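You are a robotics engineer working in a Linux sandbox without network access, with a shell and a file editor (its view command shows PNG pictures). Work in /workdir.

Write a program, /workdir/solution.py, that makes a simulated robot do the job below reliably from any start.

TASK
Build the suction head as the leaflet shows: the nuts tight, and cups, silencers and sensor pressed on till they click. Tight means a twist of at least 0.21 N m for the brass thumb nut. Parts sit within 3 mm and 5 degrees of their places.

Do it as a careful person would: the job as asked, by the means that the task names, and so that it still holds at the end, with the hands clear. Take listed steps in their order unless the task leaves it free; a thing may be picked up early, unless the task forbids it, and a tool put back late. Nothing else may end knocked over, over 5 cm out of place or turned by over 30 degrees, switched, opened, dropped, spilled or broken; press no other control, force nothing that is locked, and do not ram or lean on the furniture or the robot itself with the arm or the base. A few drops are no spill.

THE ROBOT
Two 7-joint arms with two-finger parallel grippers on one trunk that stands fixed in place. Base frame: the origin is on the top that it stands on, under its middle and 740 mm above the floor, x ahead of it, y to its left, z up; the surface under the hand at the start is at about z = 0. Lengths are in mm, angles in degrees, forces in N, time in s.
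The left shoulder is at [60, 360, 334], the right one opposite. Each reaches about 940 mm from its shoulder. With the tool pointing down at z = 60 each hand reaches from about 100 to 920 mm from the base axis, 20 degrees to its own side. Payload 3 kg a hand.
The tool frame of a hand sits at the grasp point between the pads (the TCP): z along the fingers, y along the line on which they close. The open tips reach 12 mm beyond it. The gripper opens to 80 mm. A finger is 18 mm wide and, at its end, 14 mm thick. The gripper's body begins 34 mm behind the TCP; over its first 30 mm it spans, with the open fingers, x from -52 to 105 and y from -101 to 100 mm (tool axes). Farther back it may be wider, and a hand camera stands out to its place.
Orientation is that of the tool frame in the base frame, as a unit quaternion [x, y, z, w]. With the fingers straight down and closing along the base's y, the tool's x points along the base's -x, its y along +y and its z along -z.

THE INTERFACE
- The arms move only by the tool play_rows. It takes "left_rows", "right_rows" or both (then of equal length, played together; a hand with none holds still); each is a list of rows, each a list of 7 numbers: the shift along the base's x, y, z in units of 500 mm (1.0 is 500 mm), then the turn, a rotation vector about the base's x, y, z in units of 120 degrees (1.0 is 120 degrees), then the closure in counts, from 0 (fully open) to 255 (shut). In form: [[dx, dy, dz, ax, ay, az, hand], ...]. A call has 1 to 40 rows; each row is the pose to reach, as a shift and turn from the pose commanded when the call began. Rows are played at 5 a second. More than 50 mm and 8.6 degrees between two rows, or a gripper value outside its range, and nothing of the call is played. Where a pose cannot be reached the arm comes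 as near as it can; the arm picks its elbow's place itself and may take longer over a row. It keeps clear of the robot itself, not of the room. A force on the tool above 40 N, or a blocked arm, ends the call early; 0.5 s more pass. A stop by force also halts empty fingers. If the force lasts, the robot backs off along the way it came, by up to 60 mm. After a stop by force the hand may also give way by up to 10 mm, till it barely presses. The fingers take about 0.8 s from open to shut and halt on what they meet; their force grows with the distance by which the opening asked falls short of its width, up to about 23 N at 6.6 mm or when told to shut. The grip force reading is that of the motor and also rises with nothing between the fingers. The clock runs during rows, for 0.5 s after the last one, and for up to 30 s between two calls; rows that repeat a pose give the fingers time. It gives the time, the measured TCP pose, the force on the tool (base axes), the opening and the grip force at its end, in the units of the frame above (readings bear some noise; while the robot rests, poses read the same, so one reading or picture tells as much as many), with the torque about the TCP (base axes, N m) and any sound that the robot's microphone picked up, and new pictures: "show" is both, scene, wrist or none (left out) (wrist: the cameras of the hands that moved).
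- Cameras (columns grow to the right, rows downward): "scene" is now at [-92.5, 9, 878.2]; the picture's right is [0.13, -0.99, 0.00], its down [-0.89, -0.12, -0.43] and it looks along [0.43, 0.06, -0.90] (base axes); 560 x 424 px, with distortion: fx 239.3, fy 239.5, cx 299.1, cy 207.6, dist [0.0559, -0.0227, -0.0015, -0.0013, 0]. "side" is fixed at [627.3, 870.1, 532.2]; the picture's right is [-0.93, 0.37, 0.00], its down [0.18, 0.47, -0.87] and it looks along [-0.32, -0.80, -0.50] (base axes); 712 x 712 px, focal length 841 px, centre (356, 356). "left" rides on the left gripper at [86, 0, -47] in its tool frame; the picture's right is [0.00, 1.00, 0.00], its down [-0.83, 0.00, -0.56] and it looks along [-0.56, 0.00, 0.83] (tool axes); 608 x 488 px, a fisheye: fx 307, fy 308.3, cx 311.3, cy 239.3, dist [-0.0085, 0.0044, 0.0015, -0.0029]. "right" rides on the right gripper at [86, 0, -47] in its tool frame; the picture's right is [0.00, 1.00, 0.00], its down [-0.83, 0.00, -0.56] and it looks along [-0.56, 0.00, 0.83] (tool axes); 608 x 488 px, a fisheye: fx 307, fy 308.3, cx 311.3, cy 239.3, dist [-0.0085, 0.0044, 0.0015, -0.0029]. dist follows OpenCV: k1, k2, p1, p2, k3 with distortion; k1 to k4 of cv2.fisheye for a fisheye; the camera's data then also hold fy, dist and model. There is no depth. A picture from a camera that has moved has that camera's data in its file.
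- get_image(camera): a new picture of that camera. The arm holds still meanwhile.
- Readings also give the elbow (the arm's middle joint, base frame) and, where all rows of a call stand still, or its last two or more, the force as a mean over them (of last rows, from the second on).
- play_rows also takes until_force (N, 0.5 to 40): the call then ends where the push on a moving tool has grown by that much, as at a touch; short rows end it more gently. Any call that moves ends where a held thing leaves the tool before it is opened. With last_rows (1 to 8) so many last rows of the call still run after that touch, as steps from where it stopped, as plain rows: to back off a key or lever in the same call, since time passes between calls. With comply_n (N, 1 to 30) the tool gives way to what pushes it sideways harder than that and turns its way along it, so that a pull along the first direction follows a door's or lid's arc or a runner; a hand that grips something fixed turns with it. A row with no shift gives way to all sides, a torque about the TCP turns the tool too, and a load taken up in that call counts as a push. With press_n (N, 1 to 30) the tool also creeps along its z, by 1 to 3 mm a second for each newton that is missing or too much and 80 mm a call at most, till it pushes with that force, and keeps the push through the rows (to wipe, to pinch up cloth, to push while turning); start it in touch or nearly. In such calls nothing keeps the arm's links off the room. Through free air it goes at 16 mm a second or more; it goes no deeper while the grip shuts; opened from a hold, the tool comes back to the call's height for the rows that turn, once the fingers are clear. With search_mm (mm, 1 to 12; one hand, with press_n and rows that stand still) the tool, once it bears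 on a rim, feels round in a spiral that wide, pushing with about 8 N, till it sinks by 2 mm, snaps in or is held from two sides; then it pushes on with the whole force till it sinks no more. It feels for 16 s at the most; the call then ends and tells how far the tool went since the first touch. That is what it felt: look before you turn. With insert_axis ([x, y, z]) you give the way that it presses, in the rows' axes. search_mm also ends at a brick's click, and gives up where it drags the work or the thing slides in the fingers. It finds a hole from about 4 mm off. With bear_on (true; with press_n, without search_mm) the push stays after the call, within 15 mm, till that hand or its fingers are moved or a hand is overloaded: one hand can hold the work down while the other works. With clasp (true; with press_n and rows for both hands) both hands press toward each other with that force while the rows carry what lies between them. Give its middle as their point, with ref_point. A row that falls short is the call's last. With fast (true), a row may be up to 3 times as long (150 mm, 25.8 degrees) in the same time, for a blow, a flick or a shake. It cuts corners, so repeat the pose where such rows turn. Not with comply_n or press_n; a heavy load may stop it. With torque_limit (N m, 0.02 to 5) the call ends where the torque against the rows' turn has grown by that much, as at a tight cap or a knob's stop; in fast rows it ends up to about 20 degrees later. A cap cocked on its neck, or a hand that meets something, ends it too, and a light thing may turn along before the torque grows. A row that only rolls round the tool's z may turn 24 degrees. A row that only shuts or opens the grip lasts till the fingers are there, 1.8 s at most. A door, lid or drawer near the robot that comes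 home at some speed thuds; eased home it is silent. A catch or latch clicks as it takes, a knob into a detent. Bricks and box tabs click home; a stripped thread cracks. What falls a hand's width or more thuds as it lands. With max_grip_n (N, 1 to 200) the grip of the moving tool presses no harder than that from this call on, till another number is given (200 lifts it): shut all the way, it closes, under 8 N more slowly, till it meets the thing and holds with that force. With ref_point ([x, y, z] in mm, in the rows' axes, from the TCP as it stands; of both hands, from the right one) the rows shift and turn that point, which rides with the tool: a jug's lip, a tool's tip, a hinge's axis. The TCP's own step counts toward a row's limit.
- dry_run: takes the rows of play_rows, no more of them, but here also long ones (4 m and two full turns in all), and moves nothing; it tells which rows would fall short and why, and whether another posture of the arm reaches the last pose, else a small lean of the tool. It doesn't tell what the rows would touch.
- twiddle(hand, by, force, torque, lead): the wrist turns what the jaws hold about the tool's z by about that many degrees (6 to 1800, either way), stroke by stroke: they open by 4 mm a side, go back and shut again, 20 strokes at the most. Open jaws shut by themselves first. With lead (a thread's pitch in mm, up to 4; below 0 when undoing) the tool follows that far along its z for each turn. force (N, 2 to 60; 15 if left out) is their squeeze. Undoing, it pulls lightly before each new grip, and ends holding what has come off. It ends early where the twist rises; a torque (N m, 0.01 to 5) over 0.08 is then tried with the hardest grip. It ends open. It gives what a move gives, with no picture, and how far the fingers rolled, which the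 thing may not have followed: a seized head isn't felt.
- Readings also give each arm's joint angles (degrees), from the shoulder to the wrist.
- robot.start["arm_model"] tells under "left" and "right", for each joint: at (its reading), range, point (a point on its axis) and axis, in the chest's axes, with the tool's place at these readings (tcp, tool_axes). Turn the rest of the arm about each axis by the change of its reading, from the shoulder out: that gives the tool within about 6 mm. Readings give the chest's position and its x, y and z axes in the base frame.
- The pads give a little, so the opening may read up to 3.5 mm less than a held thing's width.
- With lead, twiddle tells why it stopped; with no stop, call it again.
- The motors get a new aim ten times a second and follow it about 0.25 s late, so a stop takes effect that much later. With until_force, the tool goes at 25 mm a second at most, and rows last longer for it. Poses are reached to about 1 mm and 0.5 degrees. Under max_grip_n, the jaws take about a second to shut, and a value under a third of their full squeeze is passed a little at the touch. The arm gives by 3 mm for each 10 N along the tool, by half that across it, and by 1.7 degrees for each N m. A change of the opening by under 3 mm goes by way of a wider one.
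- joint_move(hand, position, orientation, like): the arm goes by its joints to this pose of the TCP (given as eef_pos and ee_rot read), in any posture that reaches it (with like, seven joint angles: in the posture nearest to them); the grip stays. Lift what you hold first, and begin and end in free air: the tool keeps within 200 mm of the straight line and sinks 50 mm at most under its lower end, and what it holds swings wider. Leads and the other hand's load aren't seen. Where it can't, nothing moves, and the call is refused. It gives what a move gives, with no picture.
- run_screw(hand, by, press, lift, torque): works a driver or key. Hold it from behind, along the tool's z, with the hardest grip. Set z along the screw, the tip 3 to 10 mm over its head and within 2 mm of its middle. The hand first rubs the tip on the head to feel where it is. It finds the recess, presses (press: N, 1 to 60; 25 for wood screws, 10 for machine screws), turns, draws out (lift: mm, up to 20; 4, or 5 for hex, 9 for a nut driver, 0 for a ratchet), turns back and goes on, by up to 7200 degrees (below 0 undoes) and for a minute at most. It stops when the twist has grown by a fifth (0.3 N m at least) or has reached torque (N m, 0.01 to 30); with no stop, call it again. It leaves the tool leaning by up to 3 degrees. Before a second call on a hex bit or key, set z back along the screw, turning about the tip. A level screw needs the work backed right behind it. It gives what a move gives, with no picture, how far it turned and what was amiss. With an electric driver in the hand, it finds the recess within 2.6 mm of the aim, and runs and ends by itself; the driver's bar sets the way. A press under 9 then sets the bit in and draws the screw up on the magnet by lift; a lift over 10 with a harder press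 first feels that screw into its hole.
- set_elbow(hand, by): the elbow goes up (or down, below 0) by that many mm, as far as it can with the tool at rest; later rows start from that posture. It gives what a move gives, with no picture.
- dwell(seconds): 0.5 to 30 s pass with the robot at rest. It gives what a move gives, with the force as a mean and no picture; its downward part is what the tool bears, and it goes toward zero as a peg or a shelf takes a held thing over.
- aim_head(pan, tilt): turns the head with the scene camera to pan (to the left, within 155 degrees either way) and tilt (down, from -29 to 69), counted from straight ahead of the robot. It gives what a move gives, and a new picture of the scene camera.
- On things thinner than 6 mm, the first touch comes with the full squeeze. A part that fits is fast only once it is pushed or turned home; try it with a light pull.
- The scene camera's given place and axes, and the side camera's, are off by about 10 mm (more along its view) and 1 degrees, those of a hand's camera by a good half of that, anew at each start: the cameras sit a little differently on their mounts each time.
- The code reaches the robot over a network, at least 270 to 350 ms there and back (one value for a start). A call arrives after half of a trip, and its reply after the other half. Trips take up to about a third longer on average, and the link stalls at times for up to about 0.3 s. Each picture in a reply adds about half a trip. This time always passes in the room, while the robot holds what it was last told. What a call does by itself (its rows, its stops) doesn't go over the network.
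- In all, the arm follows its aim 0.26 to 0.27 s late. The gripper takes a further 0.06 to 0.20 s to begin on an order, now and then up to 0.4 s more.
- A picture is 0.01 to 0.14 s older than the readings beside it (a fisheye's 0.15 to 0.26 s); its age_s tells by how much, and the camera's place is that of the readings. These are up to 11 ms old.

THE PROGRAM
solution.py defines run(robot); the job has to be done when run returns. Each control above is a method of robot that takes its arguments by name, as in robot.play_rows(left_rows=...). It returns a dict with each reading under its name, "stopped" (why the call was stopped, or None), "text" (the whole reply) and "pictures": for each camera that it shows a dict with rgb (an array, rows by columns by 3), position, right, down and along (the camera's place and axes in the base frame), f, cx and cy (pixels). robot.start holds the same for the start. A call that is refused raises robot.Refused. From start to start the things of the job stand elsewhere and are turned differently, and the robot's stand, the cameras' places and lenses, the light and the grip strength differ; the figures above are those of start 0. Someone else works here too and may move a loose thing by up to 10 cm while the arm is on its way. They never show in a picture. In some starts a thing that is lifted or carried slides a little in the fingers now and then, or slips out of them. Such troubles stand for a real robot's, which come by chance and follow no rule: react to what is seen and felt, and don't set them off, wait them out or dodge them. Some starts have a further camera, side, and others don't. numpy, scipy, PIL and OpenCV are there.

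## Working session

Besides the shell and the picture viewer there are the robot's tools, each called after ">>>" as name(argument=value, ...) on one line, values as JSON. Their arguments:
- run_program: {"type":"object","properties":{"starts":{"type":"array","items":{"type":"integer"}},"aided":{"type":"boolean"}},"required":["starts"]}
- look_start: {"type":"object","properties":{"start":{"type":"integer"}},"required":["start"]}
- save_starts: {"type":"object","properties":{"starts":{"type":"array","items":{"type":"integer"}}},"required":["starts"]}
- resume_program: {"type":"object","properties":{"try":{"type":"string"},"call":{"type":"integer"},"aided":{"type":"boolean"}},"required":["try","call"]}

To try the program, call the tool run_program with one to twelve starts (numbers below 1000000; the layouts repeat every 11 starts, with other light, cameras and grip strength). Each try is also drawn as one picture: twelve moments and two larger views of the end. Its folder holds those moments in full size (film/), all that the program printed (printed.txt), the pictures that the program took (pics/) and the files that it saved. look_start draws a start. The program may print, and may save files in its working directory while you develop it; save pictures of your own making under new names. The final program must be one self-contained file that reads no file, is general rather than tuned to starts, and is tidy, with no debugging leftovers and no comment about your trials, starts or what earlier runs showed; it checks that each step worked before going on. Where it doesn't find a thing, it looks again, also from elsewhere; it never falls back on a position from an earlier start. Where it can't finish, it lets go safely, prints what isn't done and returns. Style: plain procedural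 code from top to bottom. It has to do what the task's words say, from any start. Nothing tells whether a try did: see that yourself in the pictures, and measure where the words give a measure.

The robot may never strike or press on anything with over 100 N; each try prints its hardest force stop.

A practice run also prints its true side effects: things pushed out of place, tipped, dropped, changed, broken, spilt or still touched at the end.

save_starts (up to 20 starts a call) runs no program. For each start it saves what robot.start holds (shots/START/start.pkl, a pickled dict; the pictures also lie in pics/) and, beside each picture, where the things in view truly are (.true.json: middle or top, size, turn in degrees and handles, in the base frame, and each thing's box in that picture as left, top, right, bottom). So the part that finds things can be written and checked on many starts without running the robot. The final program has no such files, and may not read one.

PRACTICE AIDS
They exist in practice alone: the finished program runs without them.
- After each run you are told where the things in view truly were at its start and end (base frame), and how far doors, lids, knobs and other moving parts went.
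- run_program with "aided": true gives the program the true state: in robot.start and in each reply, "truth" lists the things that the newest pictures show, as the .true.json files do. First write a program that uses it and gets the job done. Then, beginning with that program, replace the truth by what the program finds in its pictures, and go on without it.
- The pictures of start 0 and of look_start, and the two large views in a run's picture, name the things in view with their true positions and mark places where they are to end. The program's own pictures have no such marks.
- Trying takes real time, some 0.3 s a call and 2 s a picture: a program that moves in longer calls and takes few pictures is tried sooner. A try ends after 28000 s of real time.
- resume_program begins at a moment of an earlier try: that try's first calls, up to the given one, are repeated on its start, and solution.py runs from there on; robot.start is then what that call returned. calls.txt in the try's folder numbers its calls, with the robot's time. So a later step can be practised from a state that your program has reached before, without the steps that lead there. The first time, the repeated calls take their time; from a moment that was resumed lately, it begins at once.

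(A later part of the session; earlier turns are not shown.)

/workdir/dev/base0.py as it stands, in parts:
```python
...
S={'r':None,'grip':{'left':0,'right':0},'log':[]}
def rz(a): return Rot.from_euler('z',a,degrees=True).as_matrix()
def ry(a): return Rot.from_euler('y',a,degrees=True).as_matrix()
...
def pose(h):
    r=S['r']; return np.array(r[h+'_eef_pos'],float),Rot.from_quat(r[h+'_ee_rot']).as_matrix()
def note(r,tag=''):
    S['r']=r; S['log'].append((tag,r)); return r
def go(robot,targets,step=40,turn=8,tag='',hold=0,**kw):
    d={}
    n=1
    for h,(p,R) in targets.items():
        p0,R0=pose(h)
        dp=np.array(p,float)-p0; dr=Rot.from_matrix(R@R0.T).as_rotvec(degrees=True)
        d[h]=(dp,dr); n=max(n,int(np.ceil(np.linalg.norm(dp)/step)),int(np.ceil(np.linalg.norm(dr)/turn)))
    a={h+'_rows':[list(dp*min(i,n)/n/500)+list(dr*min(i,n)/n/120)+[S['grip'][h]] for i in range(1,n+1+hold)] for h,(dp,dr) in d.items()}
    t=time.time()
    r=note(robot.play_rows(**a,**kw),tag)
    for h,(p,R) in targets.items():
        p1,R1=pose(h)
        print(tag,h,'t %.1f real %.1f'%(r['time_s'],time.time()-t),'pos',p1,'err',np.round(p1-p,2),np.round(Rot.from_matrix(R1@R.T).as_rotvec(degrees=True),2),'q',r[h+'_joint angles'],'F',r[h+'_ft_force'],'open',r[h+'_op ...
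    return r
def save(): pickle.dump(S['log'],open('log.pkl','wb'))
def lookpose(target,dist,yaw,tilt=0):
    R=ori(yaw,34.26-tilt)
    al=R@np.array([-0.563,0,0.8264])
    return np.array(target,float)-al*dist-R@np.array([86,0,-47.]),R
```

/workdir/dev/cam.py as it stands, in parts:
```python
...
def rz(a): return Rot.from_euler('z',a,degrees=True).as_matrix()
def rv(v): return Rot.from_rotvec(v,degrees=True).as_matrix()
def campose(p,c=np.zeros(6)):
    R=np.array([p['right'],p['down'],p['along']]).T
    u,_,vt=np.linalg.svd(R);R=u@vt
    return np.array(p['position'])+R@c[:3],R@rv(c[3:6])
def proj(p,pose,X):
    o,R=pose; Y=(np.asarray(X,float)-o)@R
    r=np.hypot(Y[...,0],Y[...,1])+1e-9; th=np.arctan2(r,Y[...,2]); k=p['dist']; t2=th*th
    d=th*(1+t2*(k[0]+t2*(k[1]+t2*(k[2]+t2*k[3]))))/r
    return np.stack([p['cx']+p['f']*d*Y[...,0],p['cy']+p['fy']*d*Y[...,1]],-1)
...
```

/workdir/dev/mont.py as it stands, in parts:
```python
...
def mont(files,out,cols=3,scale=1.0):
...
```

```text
x left t 28.8 real 3.2 pos [414.2 590.  312.4] err [ 0.05  1.34 -0.32] [ 0.01  0.03 -0.22] q [-22.9, 1.4, -11.7, 117.8, 3.2, 95.0, 4.5] F [-0.2, -0.4, 0.2] open 80.1 None
c right t 32.2 real 4.6 pos [ 343.1 -197.7  238.4] err [-0.02 -0.04  0.01] [0.11 0.01 0.14] q [-11.8, -29.3, 34.5, 156.1, 33.0, 67.0, 28.9] F [0.2, -0.5, 0.3] open 80.1 None
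c right t 35.2 real 4.3 pos [ 383.5 -176.3  233.5] err [ 0.35 -0.13  0.77] [-0.07  0.04  0.09] q [-9.3, -1.5, 38.9, 133.4, 0.4, 81.9, -0.9] F [-0.9, 0.2, 0.6] open 80.1 None
c right t 38.5 real 4.1 pos [ 344.6 -231.8  234.9] err [ 0.07 -0.75 -0.49] [-0.07 -0.07  0.09] q [5.6, -35.2, 24.8, 164.8, 7.1, 52.0, -68.9] F [-0.6, -0.4, 0.6] open 80.1 None
c right t 41.5 real 4.2 pos [ 332.5 -190.7  238.4] err [0.03 0.81 0.55] [-0.14 -0.11 -0.39] q [18.4, -41.2, 26.4, 172.7, -9.8, 37.3, -102.1] F [0.1, -0.4, -0.2] open 80.1 None
s3 right t 45.5 real 4.6 pos [ 352.9 -291.   242.6] err [ 0.61  0.38 -0.13] [-0.    0.14  0.12] q [-17.7, -25.2, 42.5, 152.3, -5.6, 73.4, -39.4] F [-0.1, 0.3, 0.3] open 80.1 None
x right t 49.1 real 2.8 pos [ 413.8 -589.9  311.7] err [-0.35 -1.24 -1.02] [-0.49 -0.03 -0.02] q [-52.0, 1.1, 17.7, 118.2, 2.6, 94.5, 5.4] F [0.6, -0.8, -1.1] open 80.1 None

start 11: the program ran to its end; ended at 48 s after 14 calls; force stops 0; side effects: none; picture: runs/003_start11/film.png
truly, at the start (base frame, mm): slotted side plate middle [306.0, 151.0, 31.0], turned 85.0 degrees; slotted side plate middle [380.0, -167.0, 31.0], turned -60.0 degrees; ejector cartridge middle [371.0, -374.0, 21.0], turned 121.0 degrees; ejector cartridge middle [492.0, -115.0, 21.0], turned 164.0 degrees; suction cup middle [264.0, 356.0, 25.0], turned 77.0 degrees; suction cup middle [222.0, 257.0, 17.0], turned -94.0 degrees; suction cup middle [491.0, 176.0, 17.0], turned 90.0 degrees; suction cup middle [134.0, 143.0, 17.0], turned -128.0 degrees; suction cup middle [368.0, 242.0, 17.0], turned 39.0 degrees; suction cup middle [607.0, 363.0, 17.0], turned -108.0 degrees; brass thumb nut middle [150.0, 260.0, 8.0], turned 168.0 degrees; brass thumb nut middle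 [288.0, 515.0, 8.0], turned 98.0 degrees; brass thumb nut middle [197.0, -17.0, 8.0], turned 136.0 degrees; brass thumb nut middle [75.0, -198.0, 8.0], turned -28.0 degrees; silencer middle [508.0, -223.0, 17.0], turned -20.0 degrees; silencer middle [80.0, -92.0, 17.0], turned -144.0 degrees
truly, at the end (base frame, mm): slotted side plate middle [306.0, 151.0, 31.0], turned 85.0 degrees; slotted side plate middle [380.0, -167.0, 31.0], turned -60.0 degrees; ejector cartridge middle [371.0, -374.0, 21.0], turned 121.0 degrees; ejector cartridge middle [492.0, -115.0, 21.0], turned 164.0 degrees; suction cup middle [264.0, 356.0, 25.0], turned 77.0 degrees; suction cup middle [222.0, 257.0, 17.0], turned -94.0 degrees; suction cup middle [491.0, 176.0, 17.0], turned 90.0 degrees; suction cup middle [134.0, 143.0, 17.0], turned -128.0 degrees; suction cup middle [368.0, 242.0, 17.0], turned 39.0 degrees; suction cup middle [607.0, 363.0, 17.0], turned -108.0 degrees; brass thumb nut middle [150.0, 260.0, 8.0], turned 168.0 degrees; brass thumb nut middle [288.0, 515.0, 8.0], turned 98.0 degrees; brass thumb nut middle [197.0, -17.0, 8.0], turned 136.0 degrees; brass thumb nut middle [75.0, -198.0, 8.0], turned -28.0 degrees; silencer middle [508.0, -223.0, 17.0], turned -20.0 degrees; silencer middle [80.0, -92.0, 17.0], turned -144.0 degrees
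0.5] open 80.0 None
manifold 5.818827710022739 [363.70956377   1.63617817] -0.3586477377601966
s2 left t 5.4 real 6.0 pos [413.7 590.1 312.1] err [-0.45  1.44 -0.62] [ 0.14 -0.11 -0.41] q [-18.4, 1.3, -16.1, 118.0, 3.1, 94.8, 4.2] F [-0.3, 0.1, 0.0] open 80.0 None
s2 right t 5.4 real 6.0 pos [ 417.1 -589.9  311.2] err [ 2.95 -1.24 -1.52] [0.06 0.   0.08] q [-7.0, 2.0, -27.7, 117.4, 3.8, 95.0, 4.2] F [-0.4, -0.1, 0.5] open 80.0 None
c left t 10.0 real 6.5 pos [345.5  -0.8 236.8] err [ 3.2  -1.62 -1.59] [-0.19  0.12  0.23] q [16.5, -5.2, 29.3, 138.6, 26.7, 53.9, 58.4] F [-0.3, 0.2, -0.2] open 80.0 None
c left t 13.1 real 4.9 pos [380.9 -19.1 232.8] err [-1.43  1.56  0.07] [0.11 0.03 0.01] q [18.6, 20.1, 30.1, 108.3, 1.2, 86.7, 19.8] F [0.7, -0.7, 0.1] open 80.0 None
c left t 16.4 real 7.1 pos [344.9  33.9 235.7] err [ 1.19 -0.32  0.31] [-0.02 -0.17  0.15] q [17.4, -9.6, 33.3, 142.1, -1.0, 53.0, -39.2] F [-0.5, 0.1, 0.0] open 80.0 None
c left t 19.4 real 4.1 pos [330.   -7.1 239.1] err [-1.65 -1.77  1.25] [0.05 0.   0.13] q [22.8, -8.9, 37.5, 142.9, -26.1, 47.4, -71.6] F [0.6, 0.2, -0.4] open 80.0 None
s3 left t 23.2 real 9.5 pos [352.5 291.1 242.1] err [ 0.21 -0.28 -0.63] [ 0.08 -0.16 -0.21] q [0.6, -20.6, 24.3, 152.2, -12.9, 74.5, -32.2] F [-0.2, 0.4, -0.2] open 80.0 None
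x left t 26.9 real 3.4 pos [414.8 590.7 313.8] err [0.65 2.04 1.08] [ 0.01 -0.32  0.19] q [-30.6, 1.2, -4.1, 117.7, 3.3, 94.9, 4.6] F [-0.7, -0.1, -0.2] open 80.0 None
c right t 31.4 real 9.3 pos [342.7   4.2 239.1] err [0.4  1.75 0.71] [ 0.2   0.   -0.02] q [28.6, -4.9, 17.8, 138.6, 25.6, 53.6, 59.5] F [-0.3, -0.7, -0.1] open 80.0 None
c right t 34.4 real 6.1 pos [379.9  23.3 232.1] err [-2.43 -0.63 -0.63] [-0.31  0.09 -0.2 ] q [28.9, 19.2, 19.2, 107.6, 4.3, 87.1, 17.7] F [0.2, 0.7, 0.2] open 80.0 None
c right t 37.7 real 8.3 pos [344.8 -32.8 235.4] err [ 1.09 -1.85  0.01] [0.18 0.17 0.15] q [28.3, -8.5, 22.4, 141.8, -3.1, 53.2, -37.7] F [-0.8, 0.5, -0.9] open 80.0 None
c right t 40.7 real 4.2 pos [330.3   9.1 237.5] err [-1.35  0.5  -0.35] [ 0.08 -0.01  0.38] q [33.1, -7.5, 27.2, 142.6, -28.7, 47.6, -69.9] F [0.0, 0.1, -0.1] open 80.0 None
s3 right t 44.5 real 6.4 pos [ 353.4 -290.1  244. ] err [1.11 1.28 1.27] [-0.07 -0.14 -0.59] q [12.1, -19.1, 12.8, 151.5, -16.0, 76.1, -28.4] F [-0.4, -0.2, -0.1] open 80.0 None
x right t 48.2 real 3.0 pos [ 414.3 -591.1  309.2] err [ 0.15 -2.44 -3.52] [-0.    0.14  0.12] q [-19.1, 1.8, -15.6, 117.9, 3.3, 94.7, 4.3] F [-0.9, -0.4, -0.6] open 80.0 None
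```

```bash
cd /workdir/dev && cat > data.py <<'EOF'
import pickle,numpy as np
def load(s,run='003'):
    L=pickle.load(open(f'/workdir/runs/{run}_start{s}/log.pkl','rb'))
    P=[]
    for t,r in L:
        for h in('left','right'):
            if h in r['pictures']:
                p=dict(r['pictures'][h]);p['hand']=h;p['tag']=t;p['r']=r;P.append(p)
    tr={}
    for t,r in L:
        for x in r.get('truth',[]): tr[(x['name'],tuple(np.round(np.array(x['centre'])/5)))]=x
    return P,list(tr.values())
EOF
python3 -c "
from data import *;from mont import mont
ims=[]
for s,k in [(1,12),(2,7),(4,8),(5,2),(6,9),(7,8),(8,3),(9,13),(10,6)]:
    P,_=load(s); ims.append(P[k]['rgb'][...,::-1].copy())
print([(i,p['tag'],p['hand']) for i,p in enumerate(P)])
mont(ims,'/workdir/v/a.png',3)
"
```

```text
[(0, 'start', 'left'), (1, 'start', 'right'), (2, 's1', 'left'), (3, 's1', 'right'), (4, 's2', 'left'), (5, 's2', 'right'), (6, 'c', 'left'), (7, 'c', 'left'), (8, 'c', 'left'), (9, 'c', 'left'), (10, 's3', 'left'), (11, 'c', 'right'), (12, 'c', 'right'), (13, 'c', 'right'), (14, 'c', 'right'), (15, 's3', 'right')]
```

View /workdir/v/a.png

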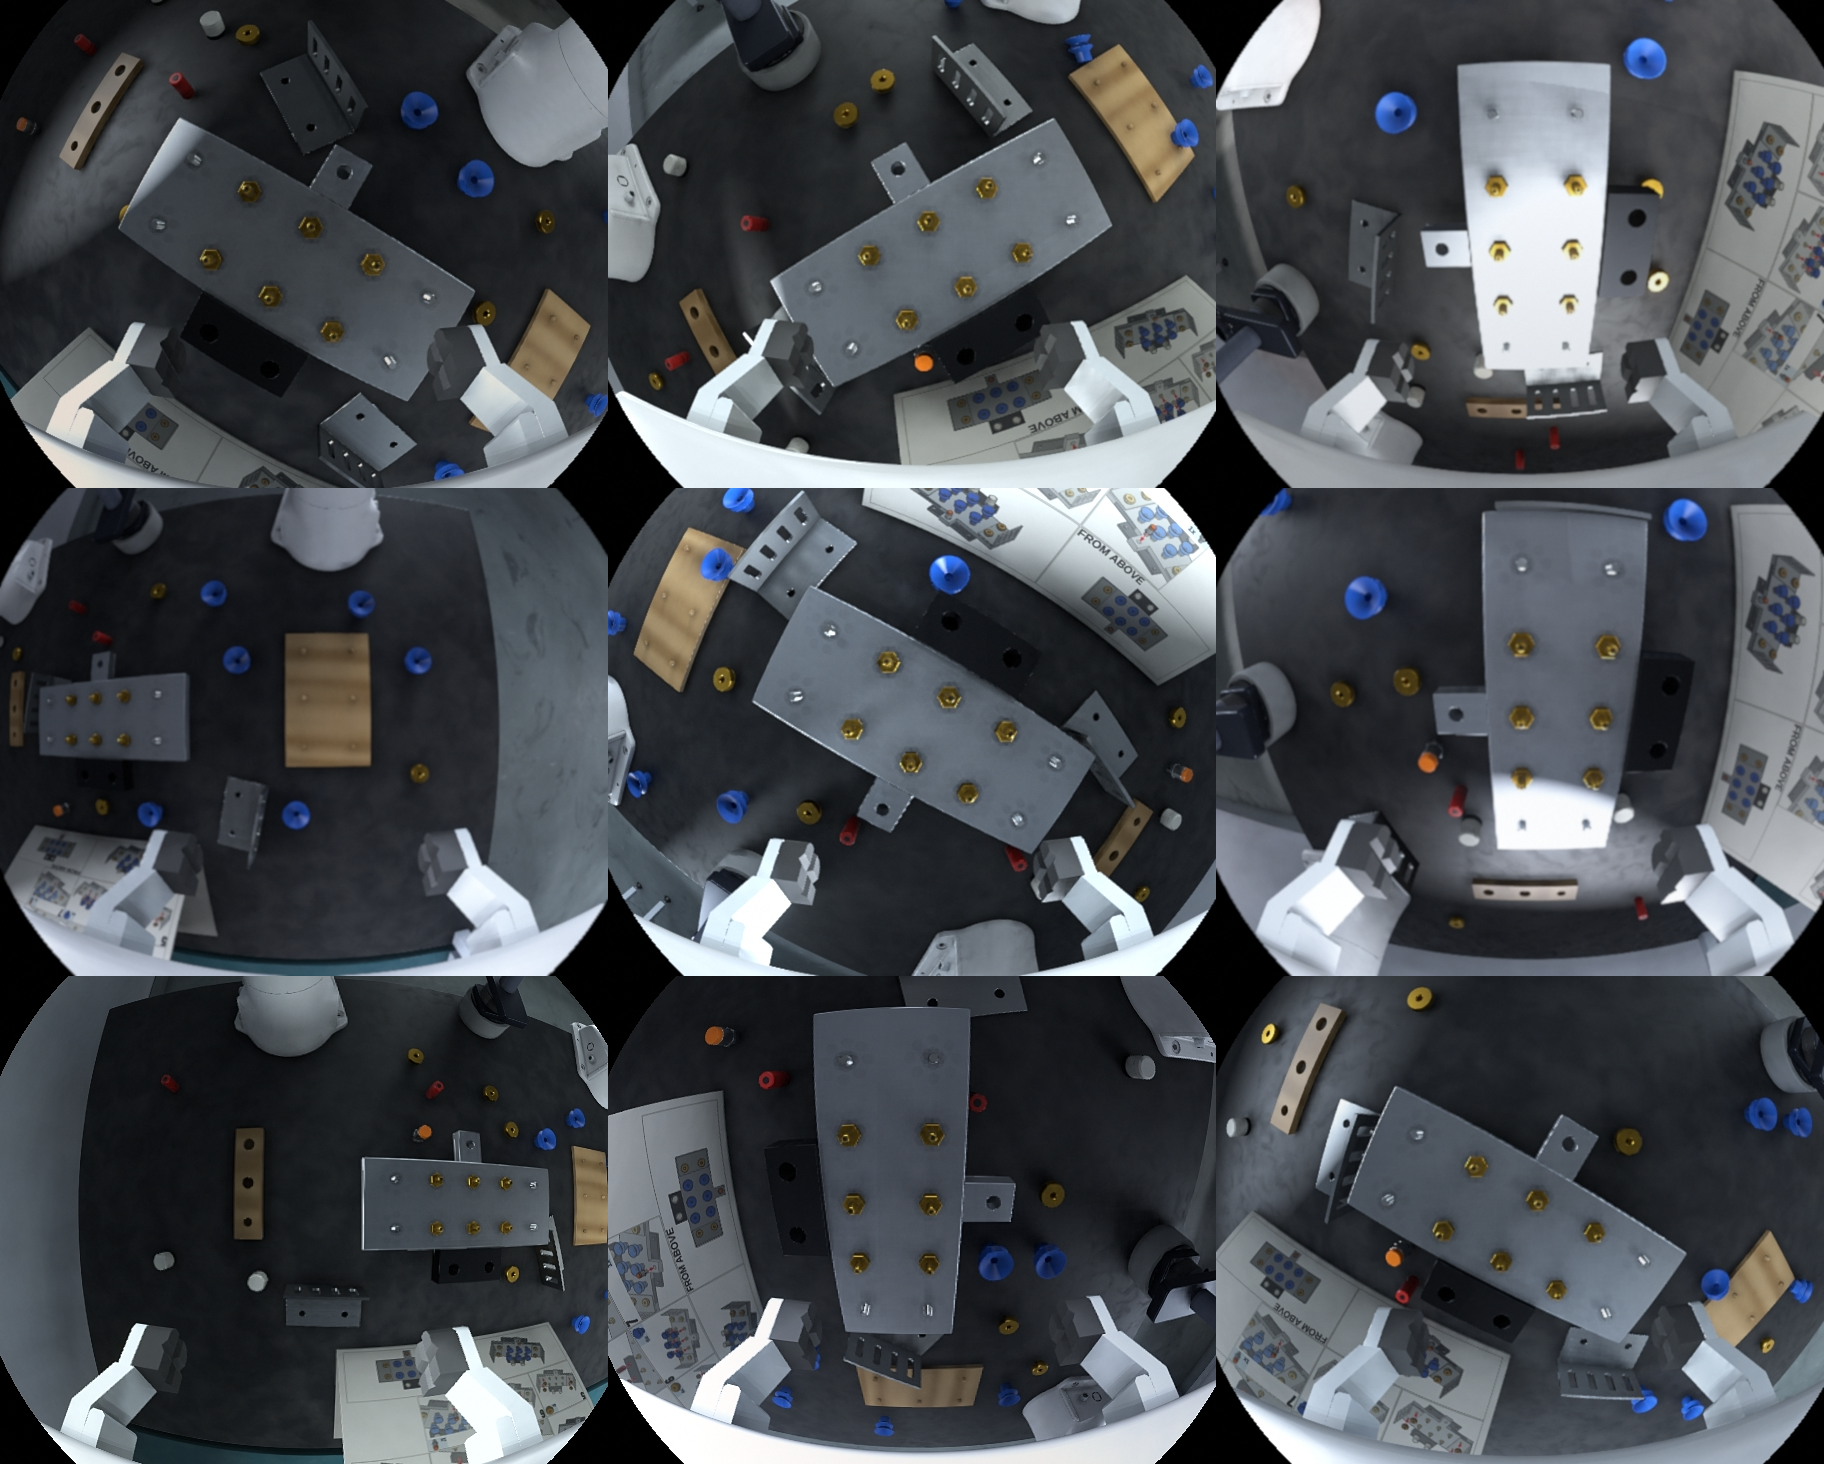

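```bash
cd /workdir/dev && cat > m2.py <<'EOF'
from cam import *; from data import *
import sys
from scipy.ndimage import gaussian_filter1d
def outline(pieces,eye,step):
    c=np.vstack(pieces).mean(0); w=(c-eye)/np.linalg.norm(c-eye); u=np.cross(w,[0.31,0.95,0.05]);u/=np.linalg.norm(u);v=np.cross(w,u)
    flat=lambda X:(((X-eye)@np.array([u,v]).T)/((X-eye)@w)[:,None]*300)
    X=[];T=[]
    for V in pieces:
        H=V[cv2.convexHull(flat(V).astype(np.float32),returnPoints=False)[:,0]]
        D=np.roll(H,-1,0)-H; l=np.linalg.norm(D,axis=1); s=np.r_[0,np.cumsum(l)]
        t=np.arange(step/2,s[-1],step); i=np.searchsorted(s,t)-1
        X.append(H[i]+D[i]*((t-s[i])/l[i])[:,None]);T.append(D[i]/l[i][:,None])
    return np.vstack(X),np.vstack(T)
def search(p,pose,F,X,T,rng):
    uv=proj(p,pose,X); t=proj(p,pose,X+0.1*T)-uv; t/=np.linalg.norm(t,axis=1)[:,None]; n=np.stack([t[:,1],-t[:,0]],1)
    s=np.arange(-rng-2,rng+2.01,0.5)
    pr=0
    for k in(-1,0,1):
        q=(uv[:,None]+n[:,None]*s[None,:,None]+k*t[:,None]).astype(np.float32)
        pr=pr+cv2.remap(F,q[...,0],q[...,1],cv2.INTER_LINEAR)/3
    g=-gaussian_filter1d(pr,1.2,axis=1,order=1)*2
    j=(g*np.exp(-0.5*(s/rng)**2))[:,4:-4].argmax(1)+4; i=np.arange(len(j))
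    a,b,c=g[i,j-1],g[i,j],g[i,j+1]; d=s[j]+0.5*np.clip(0.5*(a-c)/np.minimum(a-2*b+c,-1e-9),-1,1)
    ok=(uv[:,1]>5)&(uv[:,1]<400)&(np.hypot(uv[:,0]-304,uv[:,1]-244)<320)&(uv[:,0]>5)&(uv[:,0]<600)
    return uv+n*d[:,None],n,b*ok
def prism(xy,z0,z1): return np.array([[x,y,z] for x,y in xy for z in(z0,z1)])
def model(g):
    W,L,a,b,r,h,T=g
    plate=[prism([(W,L),(-W,L),(-W,-L),(W,-L)],-T,0)]
    hexa=[prism([(i*a+r*np.cos(t),j*b+r*np.sin(t)) for t in np.arange(6)*np.pi/3],0,h) for i in(-1,1) for j in(-1,0,1)]
    return plate,hexa
CAM=np.array([86,0,-47.5]);CR=np.array([[0,1,0],[-0.8264,0,-0.563],[-0.563,0,0.8264]]).T
def vpose(p,c,mode):
    o,R=campose(p)
    if mode>0:
        h=p['hand'];Rt=Rot.from_quat(p['r'][h+'_ee_rot']).as_matrix()
        o2=p['r'][h+'_eef_pos']+Rt@CAM;R2=Rt@CR
        o=o+(o2-o)*mode; R=rv(Rot.from_matrix(R2@R.T).as_rotvec(degrees=True)*mode)@R
    return o+R@c[:3],R@rv(c[3:6])
MAN={1:(359,200),2:(310,41),3:(370,-2),4:(373,104),5:(368,2),6:(325,-97),7:(357,-2),8:(365,-103),9:(356,-95),10:(364,-198),11:(364,2)}
def brass(p):
    f=p['rgb'].astype(np.float32); return ((f[...,0]+f[...,1])/2-f[...,2])/(f[...,0]+30)
def blobs(p):
    m=(brass(p)>0.22).astype(np.uint8); m=cv2.morphologyEx(m,cv2.MORPH_CLOSE,np.ones((3,3)))
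    n,l,st,c=cv2.connectedComponentsWithStats(m)
    return c[1:][(st[1:,4]>20)&(st[1:,4]<1500)]
def calib(s,mode,g0=np.array([58,158,32,58,9.6,6,0.5]),free=False):
    P,tr=load(s); P=[p for p in P if p['tag'] in('c',)]
    x=np.r_[MAN[s],58,0,np.zeros(12),1,1,1,1,0]
    C=lambda x,p:x[4:10] if p['hand']=='left' else x[10:16]
    N=np.array([[a*32,b*58,7] for a in(-1,1) for b in(-1,0,1)]);B=[blobs(p) for p in P]
    prior=lambda x:np.r_[x[4:16]/np.tile([6,6,6,.6,.6,.6],2),(x[16:20]-1)*10,x[20]]*0.5
    def res(x):
        o=[]
        for p,b in zip(P,B):
            uv=proj(p,vpose(p,C(x,p),mode),N@rz(x[3]).T+x[:3]); j=np.linalg.norm(uv[:,None]-b[None],axis=2).argmin(1); o.append((uv-b[j]).ravel())
        return np.concatenate(o+[prior(x)])
    x=least_squares(res,x,loss='soft_l1').x
    for rng in(5,2.5,2):
        obs=[]
        for p in P:
            po=vpose(p,C(x,p),mode); eye=(po[0]-x[:3])@rz(x[3])
            for k,(pieces,F,step,thr) in enumerate(zip(model(g0),(np.log(p['rgb'].mean(2).astype(np.float32)+30),brass(p)),(5,3),(0.05,0.04))):
                X,T=outline(pieces,eye,step); sc=np.r_[x[16+2*k:18+2*k],1]
                q,n,w=search(p,po,F,(X*sc)@rz(x[3]).T+x[:3],T@rz(x[3]).T,rng); ok=w>thr
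                obs.append((p,k,X[ok],q[ok],n[ok]))
        def res(x,split=False):
            o=[((proj(p,vpose(p,C(x,p),mode),(X*np.r_[x[16+2*k:18+2*k],1])@rz(x[3]).T+x[:3])-q)*n).sum(1)+k*x[20] for p,k,X,q,n in obs]
            return o if split else np.concatenate(o+[prior(x)])
        r=least_squares(res,x,loss='cauchy',f_scale=rng/4);x=r.x
    o=res(x,True)
    print(s,mode,x[:4].round(1),x[4:16].round(1),(x[16:20]*g0[:4]).round(2),x[20].round(2),'mad %.3f %.3f'%(np.median(abs(np.concatenate(o[::2]))),np.median(abs(np.concatenate(o[1::2])))))
    return x
if __name__=='__main__':
    out={}
    for s in range(1,12):
        for mode in((0,0.5,1) if s<5 else (0,)): 
            x=calib(s,mode)
            if mode==0: out[s]=x
    pickle.dump(out,open('cal003.pkl','wb'))
EOF
python3 m2.py
```

```text
1 0 [363.4 199.3  58.5  -0.2] [-5.7  0.2 35.6 -0.4 -0.  -0.   2.6  7.7 26.3  0.8 -0.1 -0. ] [ 55.57 146.32  29.78  54.06] -0.23 mad 0.286 0.415
1 0.5 [363.7 199.6  58.8  -0. ] [-6.   0.4 30.7 -0.4  0.  -0.2  2.5  7.4 21.6  0.9 -0.1 -0.2] [ 56.68 149.22  30.38  55.15] -0.2 mad 0.259 0.411
1 1 [364.3 199.9  59.2   0.1] [-6.5  0.5 23.3 -0.4  0.1 -0.3  2.5  7.2 14.3  0.9 -0.  -0.3] [ 58.36 153.67  31.28  56.81] -0.16 mad 0.228 0.374
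2 0 [316.1  49.4  59.7  -0.3] [  0.7   4.4 -10.2  -0.   -1.   -0.1   5.1   3.7  -8.   -0.2  -0.    0.5] [ 61.86 162.52  33.06  60.09] -0.14 mad 0.236 0.412
2 0.5 [314.8  49.5  59.2  -0.1] [ 0.   4.2  0.2  0.  -0.9 -0.3  4.5  3.5  2.5 -0.2  0.   0.3] [ 59.55 156.43  31.79  57.78] -0.14 mad 0.218 0.391
2 1 [313.9  49.7  59.    0.3] [-0.8  4.1  5.7  0.  -0.7 -0.6  3.9  3.4  8.2 -0.2  0.1 -0. ] [ 58.31 153.17  31.1   56.54] -0.16 mad 0.213 0.353
3 0 [365.5   0.9  59.4   0.7] [ -3.2  -9.1  -3.8  -0.8   0.6  -0.4  -2.7  -0.5 -21.   -0.4   0.5  -0.7] [ 60.92 161.    32.86  59.57] -0.57 mad 0.254 0.310
3 0.5 [364.3   0.2  58.9   0.1] [-2.4 -8.3 16.  -0.7  0.5  0.1 -1.5 -0.3  0.5 -0.3  0.3 -0.2] [ 56.45 149.09  30.4   55.11] -0.62 mad 0.189 0.256
3 1 [363.9  -0.3  58.6  -0.3] [-1.9 -8.  22.2 -0.7  0.4  0.5 -0.4 -0.3  7.7 -0.3  0.1  0.3] [ 55.05 145.33  29.62  53.71] -0.63 mad 0.166 0.253
4 0 [364.9  99.9  59.1  -0.6] [ 6.3 -3.6 -1.2  0.3 -0.1  1.4 -3.3 -1.9  9.3  0.6 -0.   0.3] [ 58.41 153.91  31.36  56.82] -0.69 mad 0.218 0.315
4 0.5 [365.1  99.9  58.9  -0.2] [ 6.3 -3.4 -6.7  0.3 -0.1  1.  -3.7 -2.4  4.6  0.5 -0.  -0.2] [ 59.62 157.08  32.    57.98] -0.68 mad 0.237 0.313
4 1 [365.7  99.8  58.9   0.1] [  6.5  -3.4 -19.3   0.4  -0.1   0.7  -4.4  -2.6  -7.    0.5   0.1  -0.5] [ 62.4  164.33  33.48  60.7 ] -0.65 mad 0.282 0.326
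5 0 [364.7   0.3  59.2   0.4] [ 0.6 -4.6 -0.  -0.6 -0.   0.1  2.8 -4.7 -2.8  0.4  0.1 -0.5] [ 59.92 156.64  31.95  57.69] -0.38 mad 0.268 0.366
6 0 [ 315.5 -100.6   59.     0.1] [-3.  -5.2 -3.5  0.7  0.4 -0.1 -1.8 -2.7  9.7 -0.3 -0.3  0.2] [ 60.48 158.31  32.3   58.45] -0.17 mad 0.292 0.417
7 0 [362.5  -1.3  59.4  -0.4] [ 0.6  2.  39.2 -1.1 -0.1 -0.2  3.   1.3 25.6 -1.  -0.3  0.3] [ 54.39 142.22  28.94  52.54] -0.2 mad 0.249 0.496
8 0 [ 365.2 -100.5   58.5    0.3] [-2.2 -7.7  2.2 -0.8 -0.2  0.4  4.2 -4.4 11.3 -0.7  0.1 -0.4] [ 58.58 154.06  31.4   56.97] -0.08 mad 0.208 0.441
9 0 [ 364.1 -100.3   59.1   -1.1] [-5.4 -2.1 12.  -0.4 -0.3  0.7 -6.2  4.5  0.9 -0.5  0.1  0.9] [ 59.94 157.67  32.14  58.39] -0.15 mad 0.237 0.365
10 0 [ 364.4 -200.9   59.1   -0.2] [-4.7  0.9  2.4 -0.6  0.4  0.5  2.1 -2.1  8.9 -0.4 -0.4 -0. ] [ 59.63 156.74  31.86  57.83] -0.2 mad 0.279 0.450
11 0 [365.6  -0.   59.7  -0.8] [-0.7  3.1  7.   0.3 -0.2  1.  -4.9  4.6  3.7  0.1  0.2  0.2] [ 59.53 156.3   31.79  57.7 ] -0.2 mad 0.285 0.485
```

```bash
cd /workdir && python3 - <<'EOF'
s=open('dev/base0.py').read()
s=s.replace("p0,R0=pose(h)\n","p0,R0=S.setdefault('cmd',{}).get(h) or pose(h); S['cmd'][h]=(np.array(p,float),R)\n")
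s=s.replace("        print(tag,h","        say(tag,h").replace("def rz(a)","def say(*a): print(*a,file=open('log.txt','a'))\ndef rz(a)")
s=s.replace("S['r']=r; S['log']","r['cmd']=dict(S.get('cmd',{})); S['r']=r; S['log']")
open('dev/base0.py','w').write(s)
EOF
cat dev/base0.py > solution.py; cat >> solution.py <<'EOF'
def run(robot):
    note(dict(robot.start),'start')
    try:
        away={'left':lookpose((380,450,0),300,0,20),'right':lookpose((380,-450,0),300,0,20)}
        go(robot,away,tag='x')
        p,R=lookpose((350,0,60),190,-90,20)
        for d in [(0,0,0),(0,0,0),(2,0,0),(0,0,0),(2,0,0),(0,0,0),(0,20,0),(0,0,0),(0,-20,0),(0,0,0),(0,0,30),(0,0,0),(30,0,0),(0,0,0)]:
            go(robot,{'left':(p+d,R)},tag='n',hold=2,show='wrist')
        go(robot,{'left':lookpose((365,100,40),260,-90,60)},tag='x')
        go(robot,{'left':lookpose((365,100,40),260,-90,76)},tag='low',hold=2,show='wrist')
        go(robot,{'left':lookpose((365,100,40),260,-90,60)},tag='x')
        go(robot,{'left':lookpose((482,387,17),200,-90,50),'right':lookpose((437,-455,25),200,90,50)},tag='mid',hold=2,show='wrist')
        go(robot,{'left':lookpose((482,387,17),100,-90,72),'right':lookpose((437,-455,25),110,90,72)},tag='low',hold=2,show='wrist')
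        go(robot,{'left':lookpose((482,387,17),200,-90,50),'right':lookpose((437,-455,25),200,90,50)},tag='x')
        go(robot,{'left':lookpose((527,320,8),200,-110,50),'right':lookpose((495,-365,17),200,10,50)},tag='mid',hold=2,show='wrist')
        go(robot,{'left':lookpose((527,320,16),100,-110,72),'right':lookpose((495,-365,22),100,0,72)},tag='low',hold=2,show='wrist')
        go(robot,{'left':lookpose((527,320,8),200,-110,50),'right':lookpose((495,-365,17),200,10,50)},tag='x')
        go(robot,{'left':away['left'],'right':lookpose((450,-173,30),200,60,30)},tag='mid',hold=2,show='wrist')
        go(robot,{'right':lookpose((467,-173,30),150,66,65)},tag='low',hold=2,show='wrist')
        go(robot,{'right':lookpose((365,-100,40),250,80,60)},tag='x')
        go(robot,{'right':lookpose((365,-100,35),220,90,82)},tag='low',hold=2,show='wrist')
        go(robot,{'right':lookpose((365,-100,40),250,80,55)},tag='x')
        go(robot,{'right':lookpose((340,-20,40),250,40,55)},tag='mid',hold=2,show='wrist')
        go(robot,{'right':lookpose((340,-20,40),210,40,80)},tag='low',hold=2,show='wrist')
        go(robot,{'right':lookpose((340,-20,40),250,40,55)},tag='x')
        go(robot,{'right':lookpose((190,25,30),220,100,20)},tag='mid',hold=2,show='wrist')
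        go(robot,{'right':lookpose((185,25,20),140,100,10)},tag='low',hold=2,show='wrist')
        go(robot,{'right':lookpose((190,25,30),170,175,45)},tag='low',hold=2,show='wrist')
    finally: save()
EOF
```

```text
(no output)
```

>>> run_program(starts=[3], aided=true)

```text
start 3: the program ran to its end; ended at 82 s after 35 calls; force stops 0; side effects: none; picture: runs/004_start3/film.png
truly, at the start (base frame, mm): slotted side plate middle [172.0, 25.0, 31.0], turned -3.0 degrees; slotted side plate middle [467.0, -173.0, 31.0], turned -24.0 degrees; ejector cartridge middle [251.0, -232.0, 21.0], turned 3.0 degrees; ejector cartridge middle [495.0, -329.0, 21.0], turned 132.0 degrees; suction cup middle [217.0, 250.0, 17.0], turned 30.0 degrees; suction cup middle [413.0, 219.0, 17.0], turned 139.0 degrees; suction cup middle [476.0, 140.0, 17.0], turned 50.0 degrees; suction cup middle [482.0, 387.0, 17.0], turned -34.0 degrees; suction cup middle [91.0, 224.0, 17.0], turned -178.0 degrees; suction cup middle [306.0, 233.0, 17.0], turned -24.0 degrees; brass thumb nut middle [527.0, 320.0, 8.0], turned -108.0 degrees; brass thumb nut middle [163.0, 440.0, 8.0], turned -12.0 degrees; brass thumb nut middle [214.0, -90.0, 8.0], turned -123.0 degrees; brass thumb nut middle [134.0, -206.0, 8.0], turned 102.0 degrees; silencer middle [254.0, -171.0, 17.0], turned -43.0 degrees; silencer middle [492.0, -400.0, 17.0], turned -90.0 degrees
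truly, at the end (base frame, mm): slotted side plate middle [172.0, 25.0, 31.0], turned -3.0 degrees; slotted side plate middle [467.0, -173.0, 31.0], turned -24.0 degrees; ejector cartridge middle [251.0, -232.0, 21.0], turned 3.0 degrees; ejector cartridge middle [495.0, -329.0, 21.0], turned 132.0 degrees; suction cup middle [217.0, 250.0, 17.0], turned 30.0 degrees; suction cup middle [413.0, 219.0, 17.0], turned 139.0 degrees; suction cup middle [476.0, 140.0, 17.0], turned 50.0 degrees; suction cup middle [482.0, 387.0, 17.0], turned -34.0 degrees; suction cup middle [91.0, 224.0, 17.0], turned -178.0 degrees; suction cup middle [306.0, 233.0, 17.0], turned -24.0 degrees; brass thumb nut middle [527.0, 320.0, 8.0], turned -108.0 degrees; brass thumb nut middle [163.0, 440.0, 8.0], turned -12.0 degrees; brass thumb nut middle [214.0, -90.0, 8.0], turned -123.0 degrees; brass thumb nut middle [134.0, -206.0, 8.0], turned 102.0 degrees; silencer middle [254.0, -171.0, 17.0], turned -43.0 degrees; silencer middle [492.0, -400.0, 17.0], turned -90.0 degrees
```

```bash
cd /workdir/dev && cat > m3.py <<'EOF'
from m2 import *
P,tr=load(3,'004')
x=pickle.load(open('cal003.pkl','rb'))[3]
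c=x[4:10].copy(); c[2]=0
g=np.array([60,157,32,58,9.4,6,0.5]); M=np.array([365,0,59.])
model0=P[0]['r']['arm_model']['left']
def fk(m,q):
    p=np.array(m['tcp']);R=np.array(m['tool_axes']).T
    for i in range(6,-1,-1):
        a=np.array(m['axis'][i]);Q=rv(a/np.linalg.norm(a)*(q[i]-m['at'][i]));p=Q@(p-m['point'][i])+m['point'][i];R=Q@R
    return p+[0,0,334],R
rows=[]
for p in [p for p in P if p['tag']=='n']:
    y=c.copy()
    for rng in(6,3,2):
        po=vpose(p,y,0);obs=[]
        for k,(pieces,F,step,thr) in enumerate(zip(model(g),(np.log(p['rgb'].mean(2).astype(np.float32)+30),brass(p)),(3,2),(0.05,0.04))):
            X,T=outline(pieces,po[0]-M,step);q,n,w=search(p,po,F,X+M,T,rng);ok=w>thr;obs.append((X[ok]+M,q[ok],n[ok]))
        y=least_squares(lambda y:np.concatenate([((proj(p,vpose(p,y,0),X)-q)*n).sum(1) for X,q,n in obs]),y,loss='cauchy',f_scale=rng/4).x
    true=vpose(p,y,0); loc=(M-true[0])@true[1]
    def viaT(pp,R): return pp+R@CAM+R@CR@c[:3],R@CR@rv(c[3:])
    srcs=[vpose(p,c,0),vpose(p,c,1),viaT(*p['r']['cmd']['left']),viaT(*fk(model0,p['r']['left_joint angles']))]
    rows.append(np.concatenate([np.r_[o+R@loc-M] for o,R in srcs]+[p['r']['left_eef_pos']-p['r']['cmd']['left'][0]]+[[Rot.from_matrix(R@true[1].T).as_rotvec(degrees=True)[2] for o,R in srcs]]))
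np.set_printoptions(precision=2)
print('cam | tcp | cmd | joints | tcp-cmd | yaws');print(np.array(rows));print(np.std(rows,0))
EOF
python3 m3.py; python3 -c "
from data import *;from mont import mont
P,_=load(3,'004'); mont([p['rgb'][::-1,::-1,::-1].copy() for p in P if p['tag']=='low'],'/workdir/v/a.png',4,0.8)"
```

```text
cam | tcp | cmd | joints | tcp-cmd | yaws
[[ 0.41  2.08  0.9   0.26  1.02  0.34 -0.03  0.73  1.45 -0.27  0.93 -0.01  0.6  -0.12 -1.09  0.68  0.66  0.56  0.53]
 [ 0.21  2.01  0.71 -0.09  1.18  0.11 -0.33  0.63  1.13  0.17  0.96  0.42  0.7  -0.02 -0.99  0.63  0.59  0.47  0.63]
 [ 0.32  2.07  0.74  0.12  1.31 -0.05  0.19  0.86  1.16 -0.18  1.38  0.04  0.4  -0.12 -1.19  0.63  0.57  0.46  0.65]
 [ 0.2   2.17  0.88  0.08  1.11  0.09 -0.25  0.56  0.31  0.39  1.14  0.34  0.8  -0.02 -0.19  0.64  0.58  0.46  0.63]
 [ 0.49  1.84  0.82  0.01  1.17  0.23  0.77  0.52  0.45  0.26  1.13  0.26 -0.3   0.08 -0.19  0.62  0.57  0.46  0.63]
 [ 0.62  1.94  0.85 -0.17  1.4   0.15  0.2   0.34  0.47  0.23  1.73 -0.12  0.1   0.48 -0.29  0.65  0.58  0.47  0.63]
 [ 0.63  1.78  1.38  0.33  0.9   0.97  0.5   0.32  0.92  0.74  0.98  0.57  0.1   0.48  0.11  0.6   0.54  0.44  0.56]
 [ 0.18  2.06  1.12  0.12  1.01  0.17  0.83  0.83  0.4   0.2   0.96  0.15 -0.4   0.08 -0.19  0.65  0.58  0.48  0.69]
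 [ 0.23  2.05  0.97 -0.11  1.1   0.59  0.23  0.32  0.41  0.13  1.07  0.76  0.    0.68  0.21  0.69  0.63  0.53  0.63]
 [ 0.14  2.22  0.89 -0.19  1.13  0.12  0.22  1.75  0.15  0.06  1.43 -0.22 -0.1  -0.72  0.01  0.62  0.59  0.49  0.63]
 [ 0.09  2.13  1.53 -0.14  0.98  1.13  0.04  1.28  1.76 -0.43  1.55  0.66  0.2  -0.42 -0.59  0.61  0.55  0.45  0.59]
 [ 0.57  1.9   1.02  0.09  0.93  0.23  0.1   1.46  0.97  0.42  0.68  0.51  0.3  -0.62 -0.69  0.61  0.58  0.48  0.64]
 [-0.45  1.65  0.92 -0.64  0.69  0.27 -0.93  1.17  0.42 -0.48 -0.02  0.54  0.6  -0.52 -0.19  0.58  0.54  0.44  0.5 ]
 [ 0.46  2.01  0.78  0.13  0.98  0.08  1.14  0.9   0.51 -0.35  0.67 -0.12 -0.7  -0.02 -0.39  0.65  0.59  0.49  0.51]]
[0.27 0.15 0.23 0.23 0.17 0.33 0.5  0.43 0.47 0.35 0.42 0.31 0.43 0.4  0.43 0.03 0.03 0.03 0.05]
```

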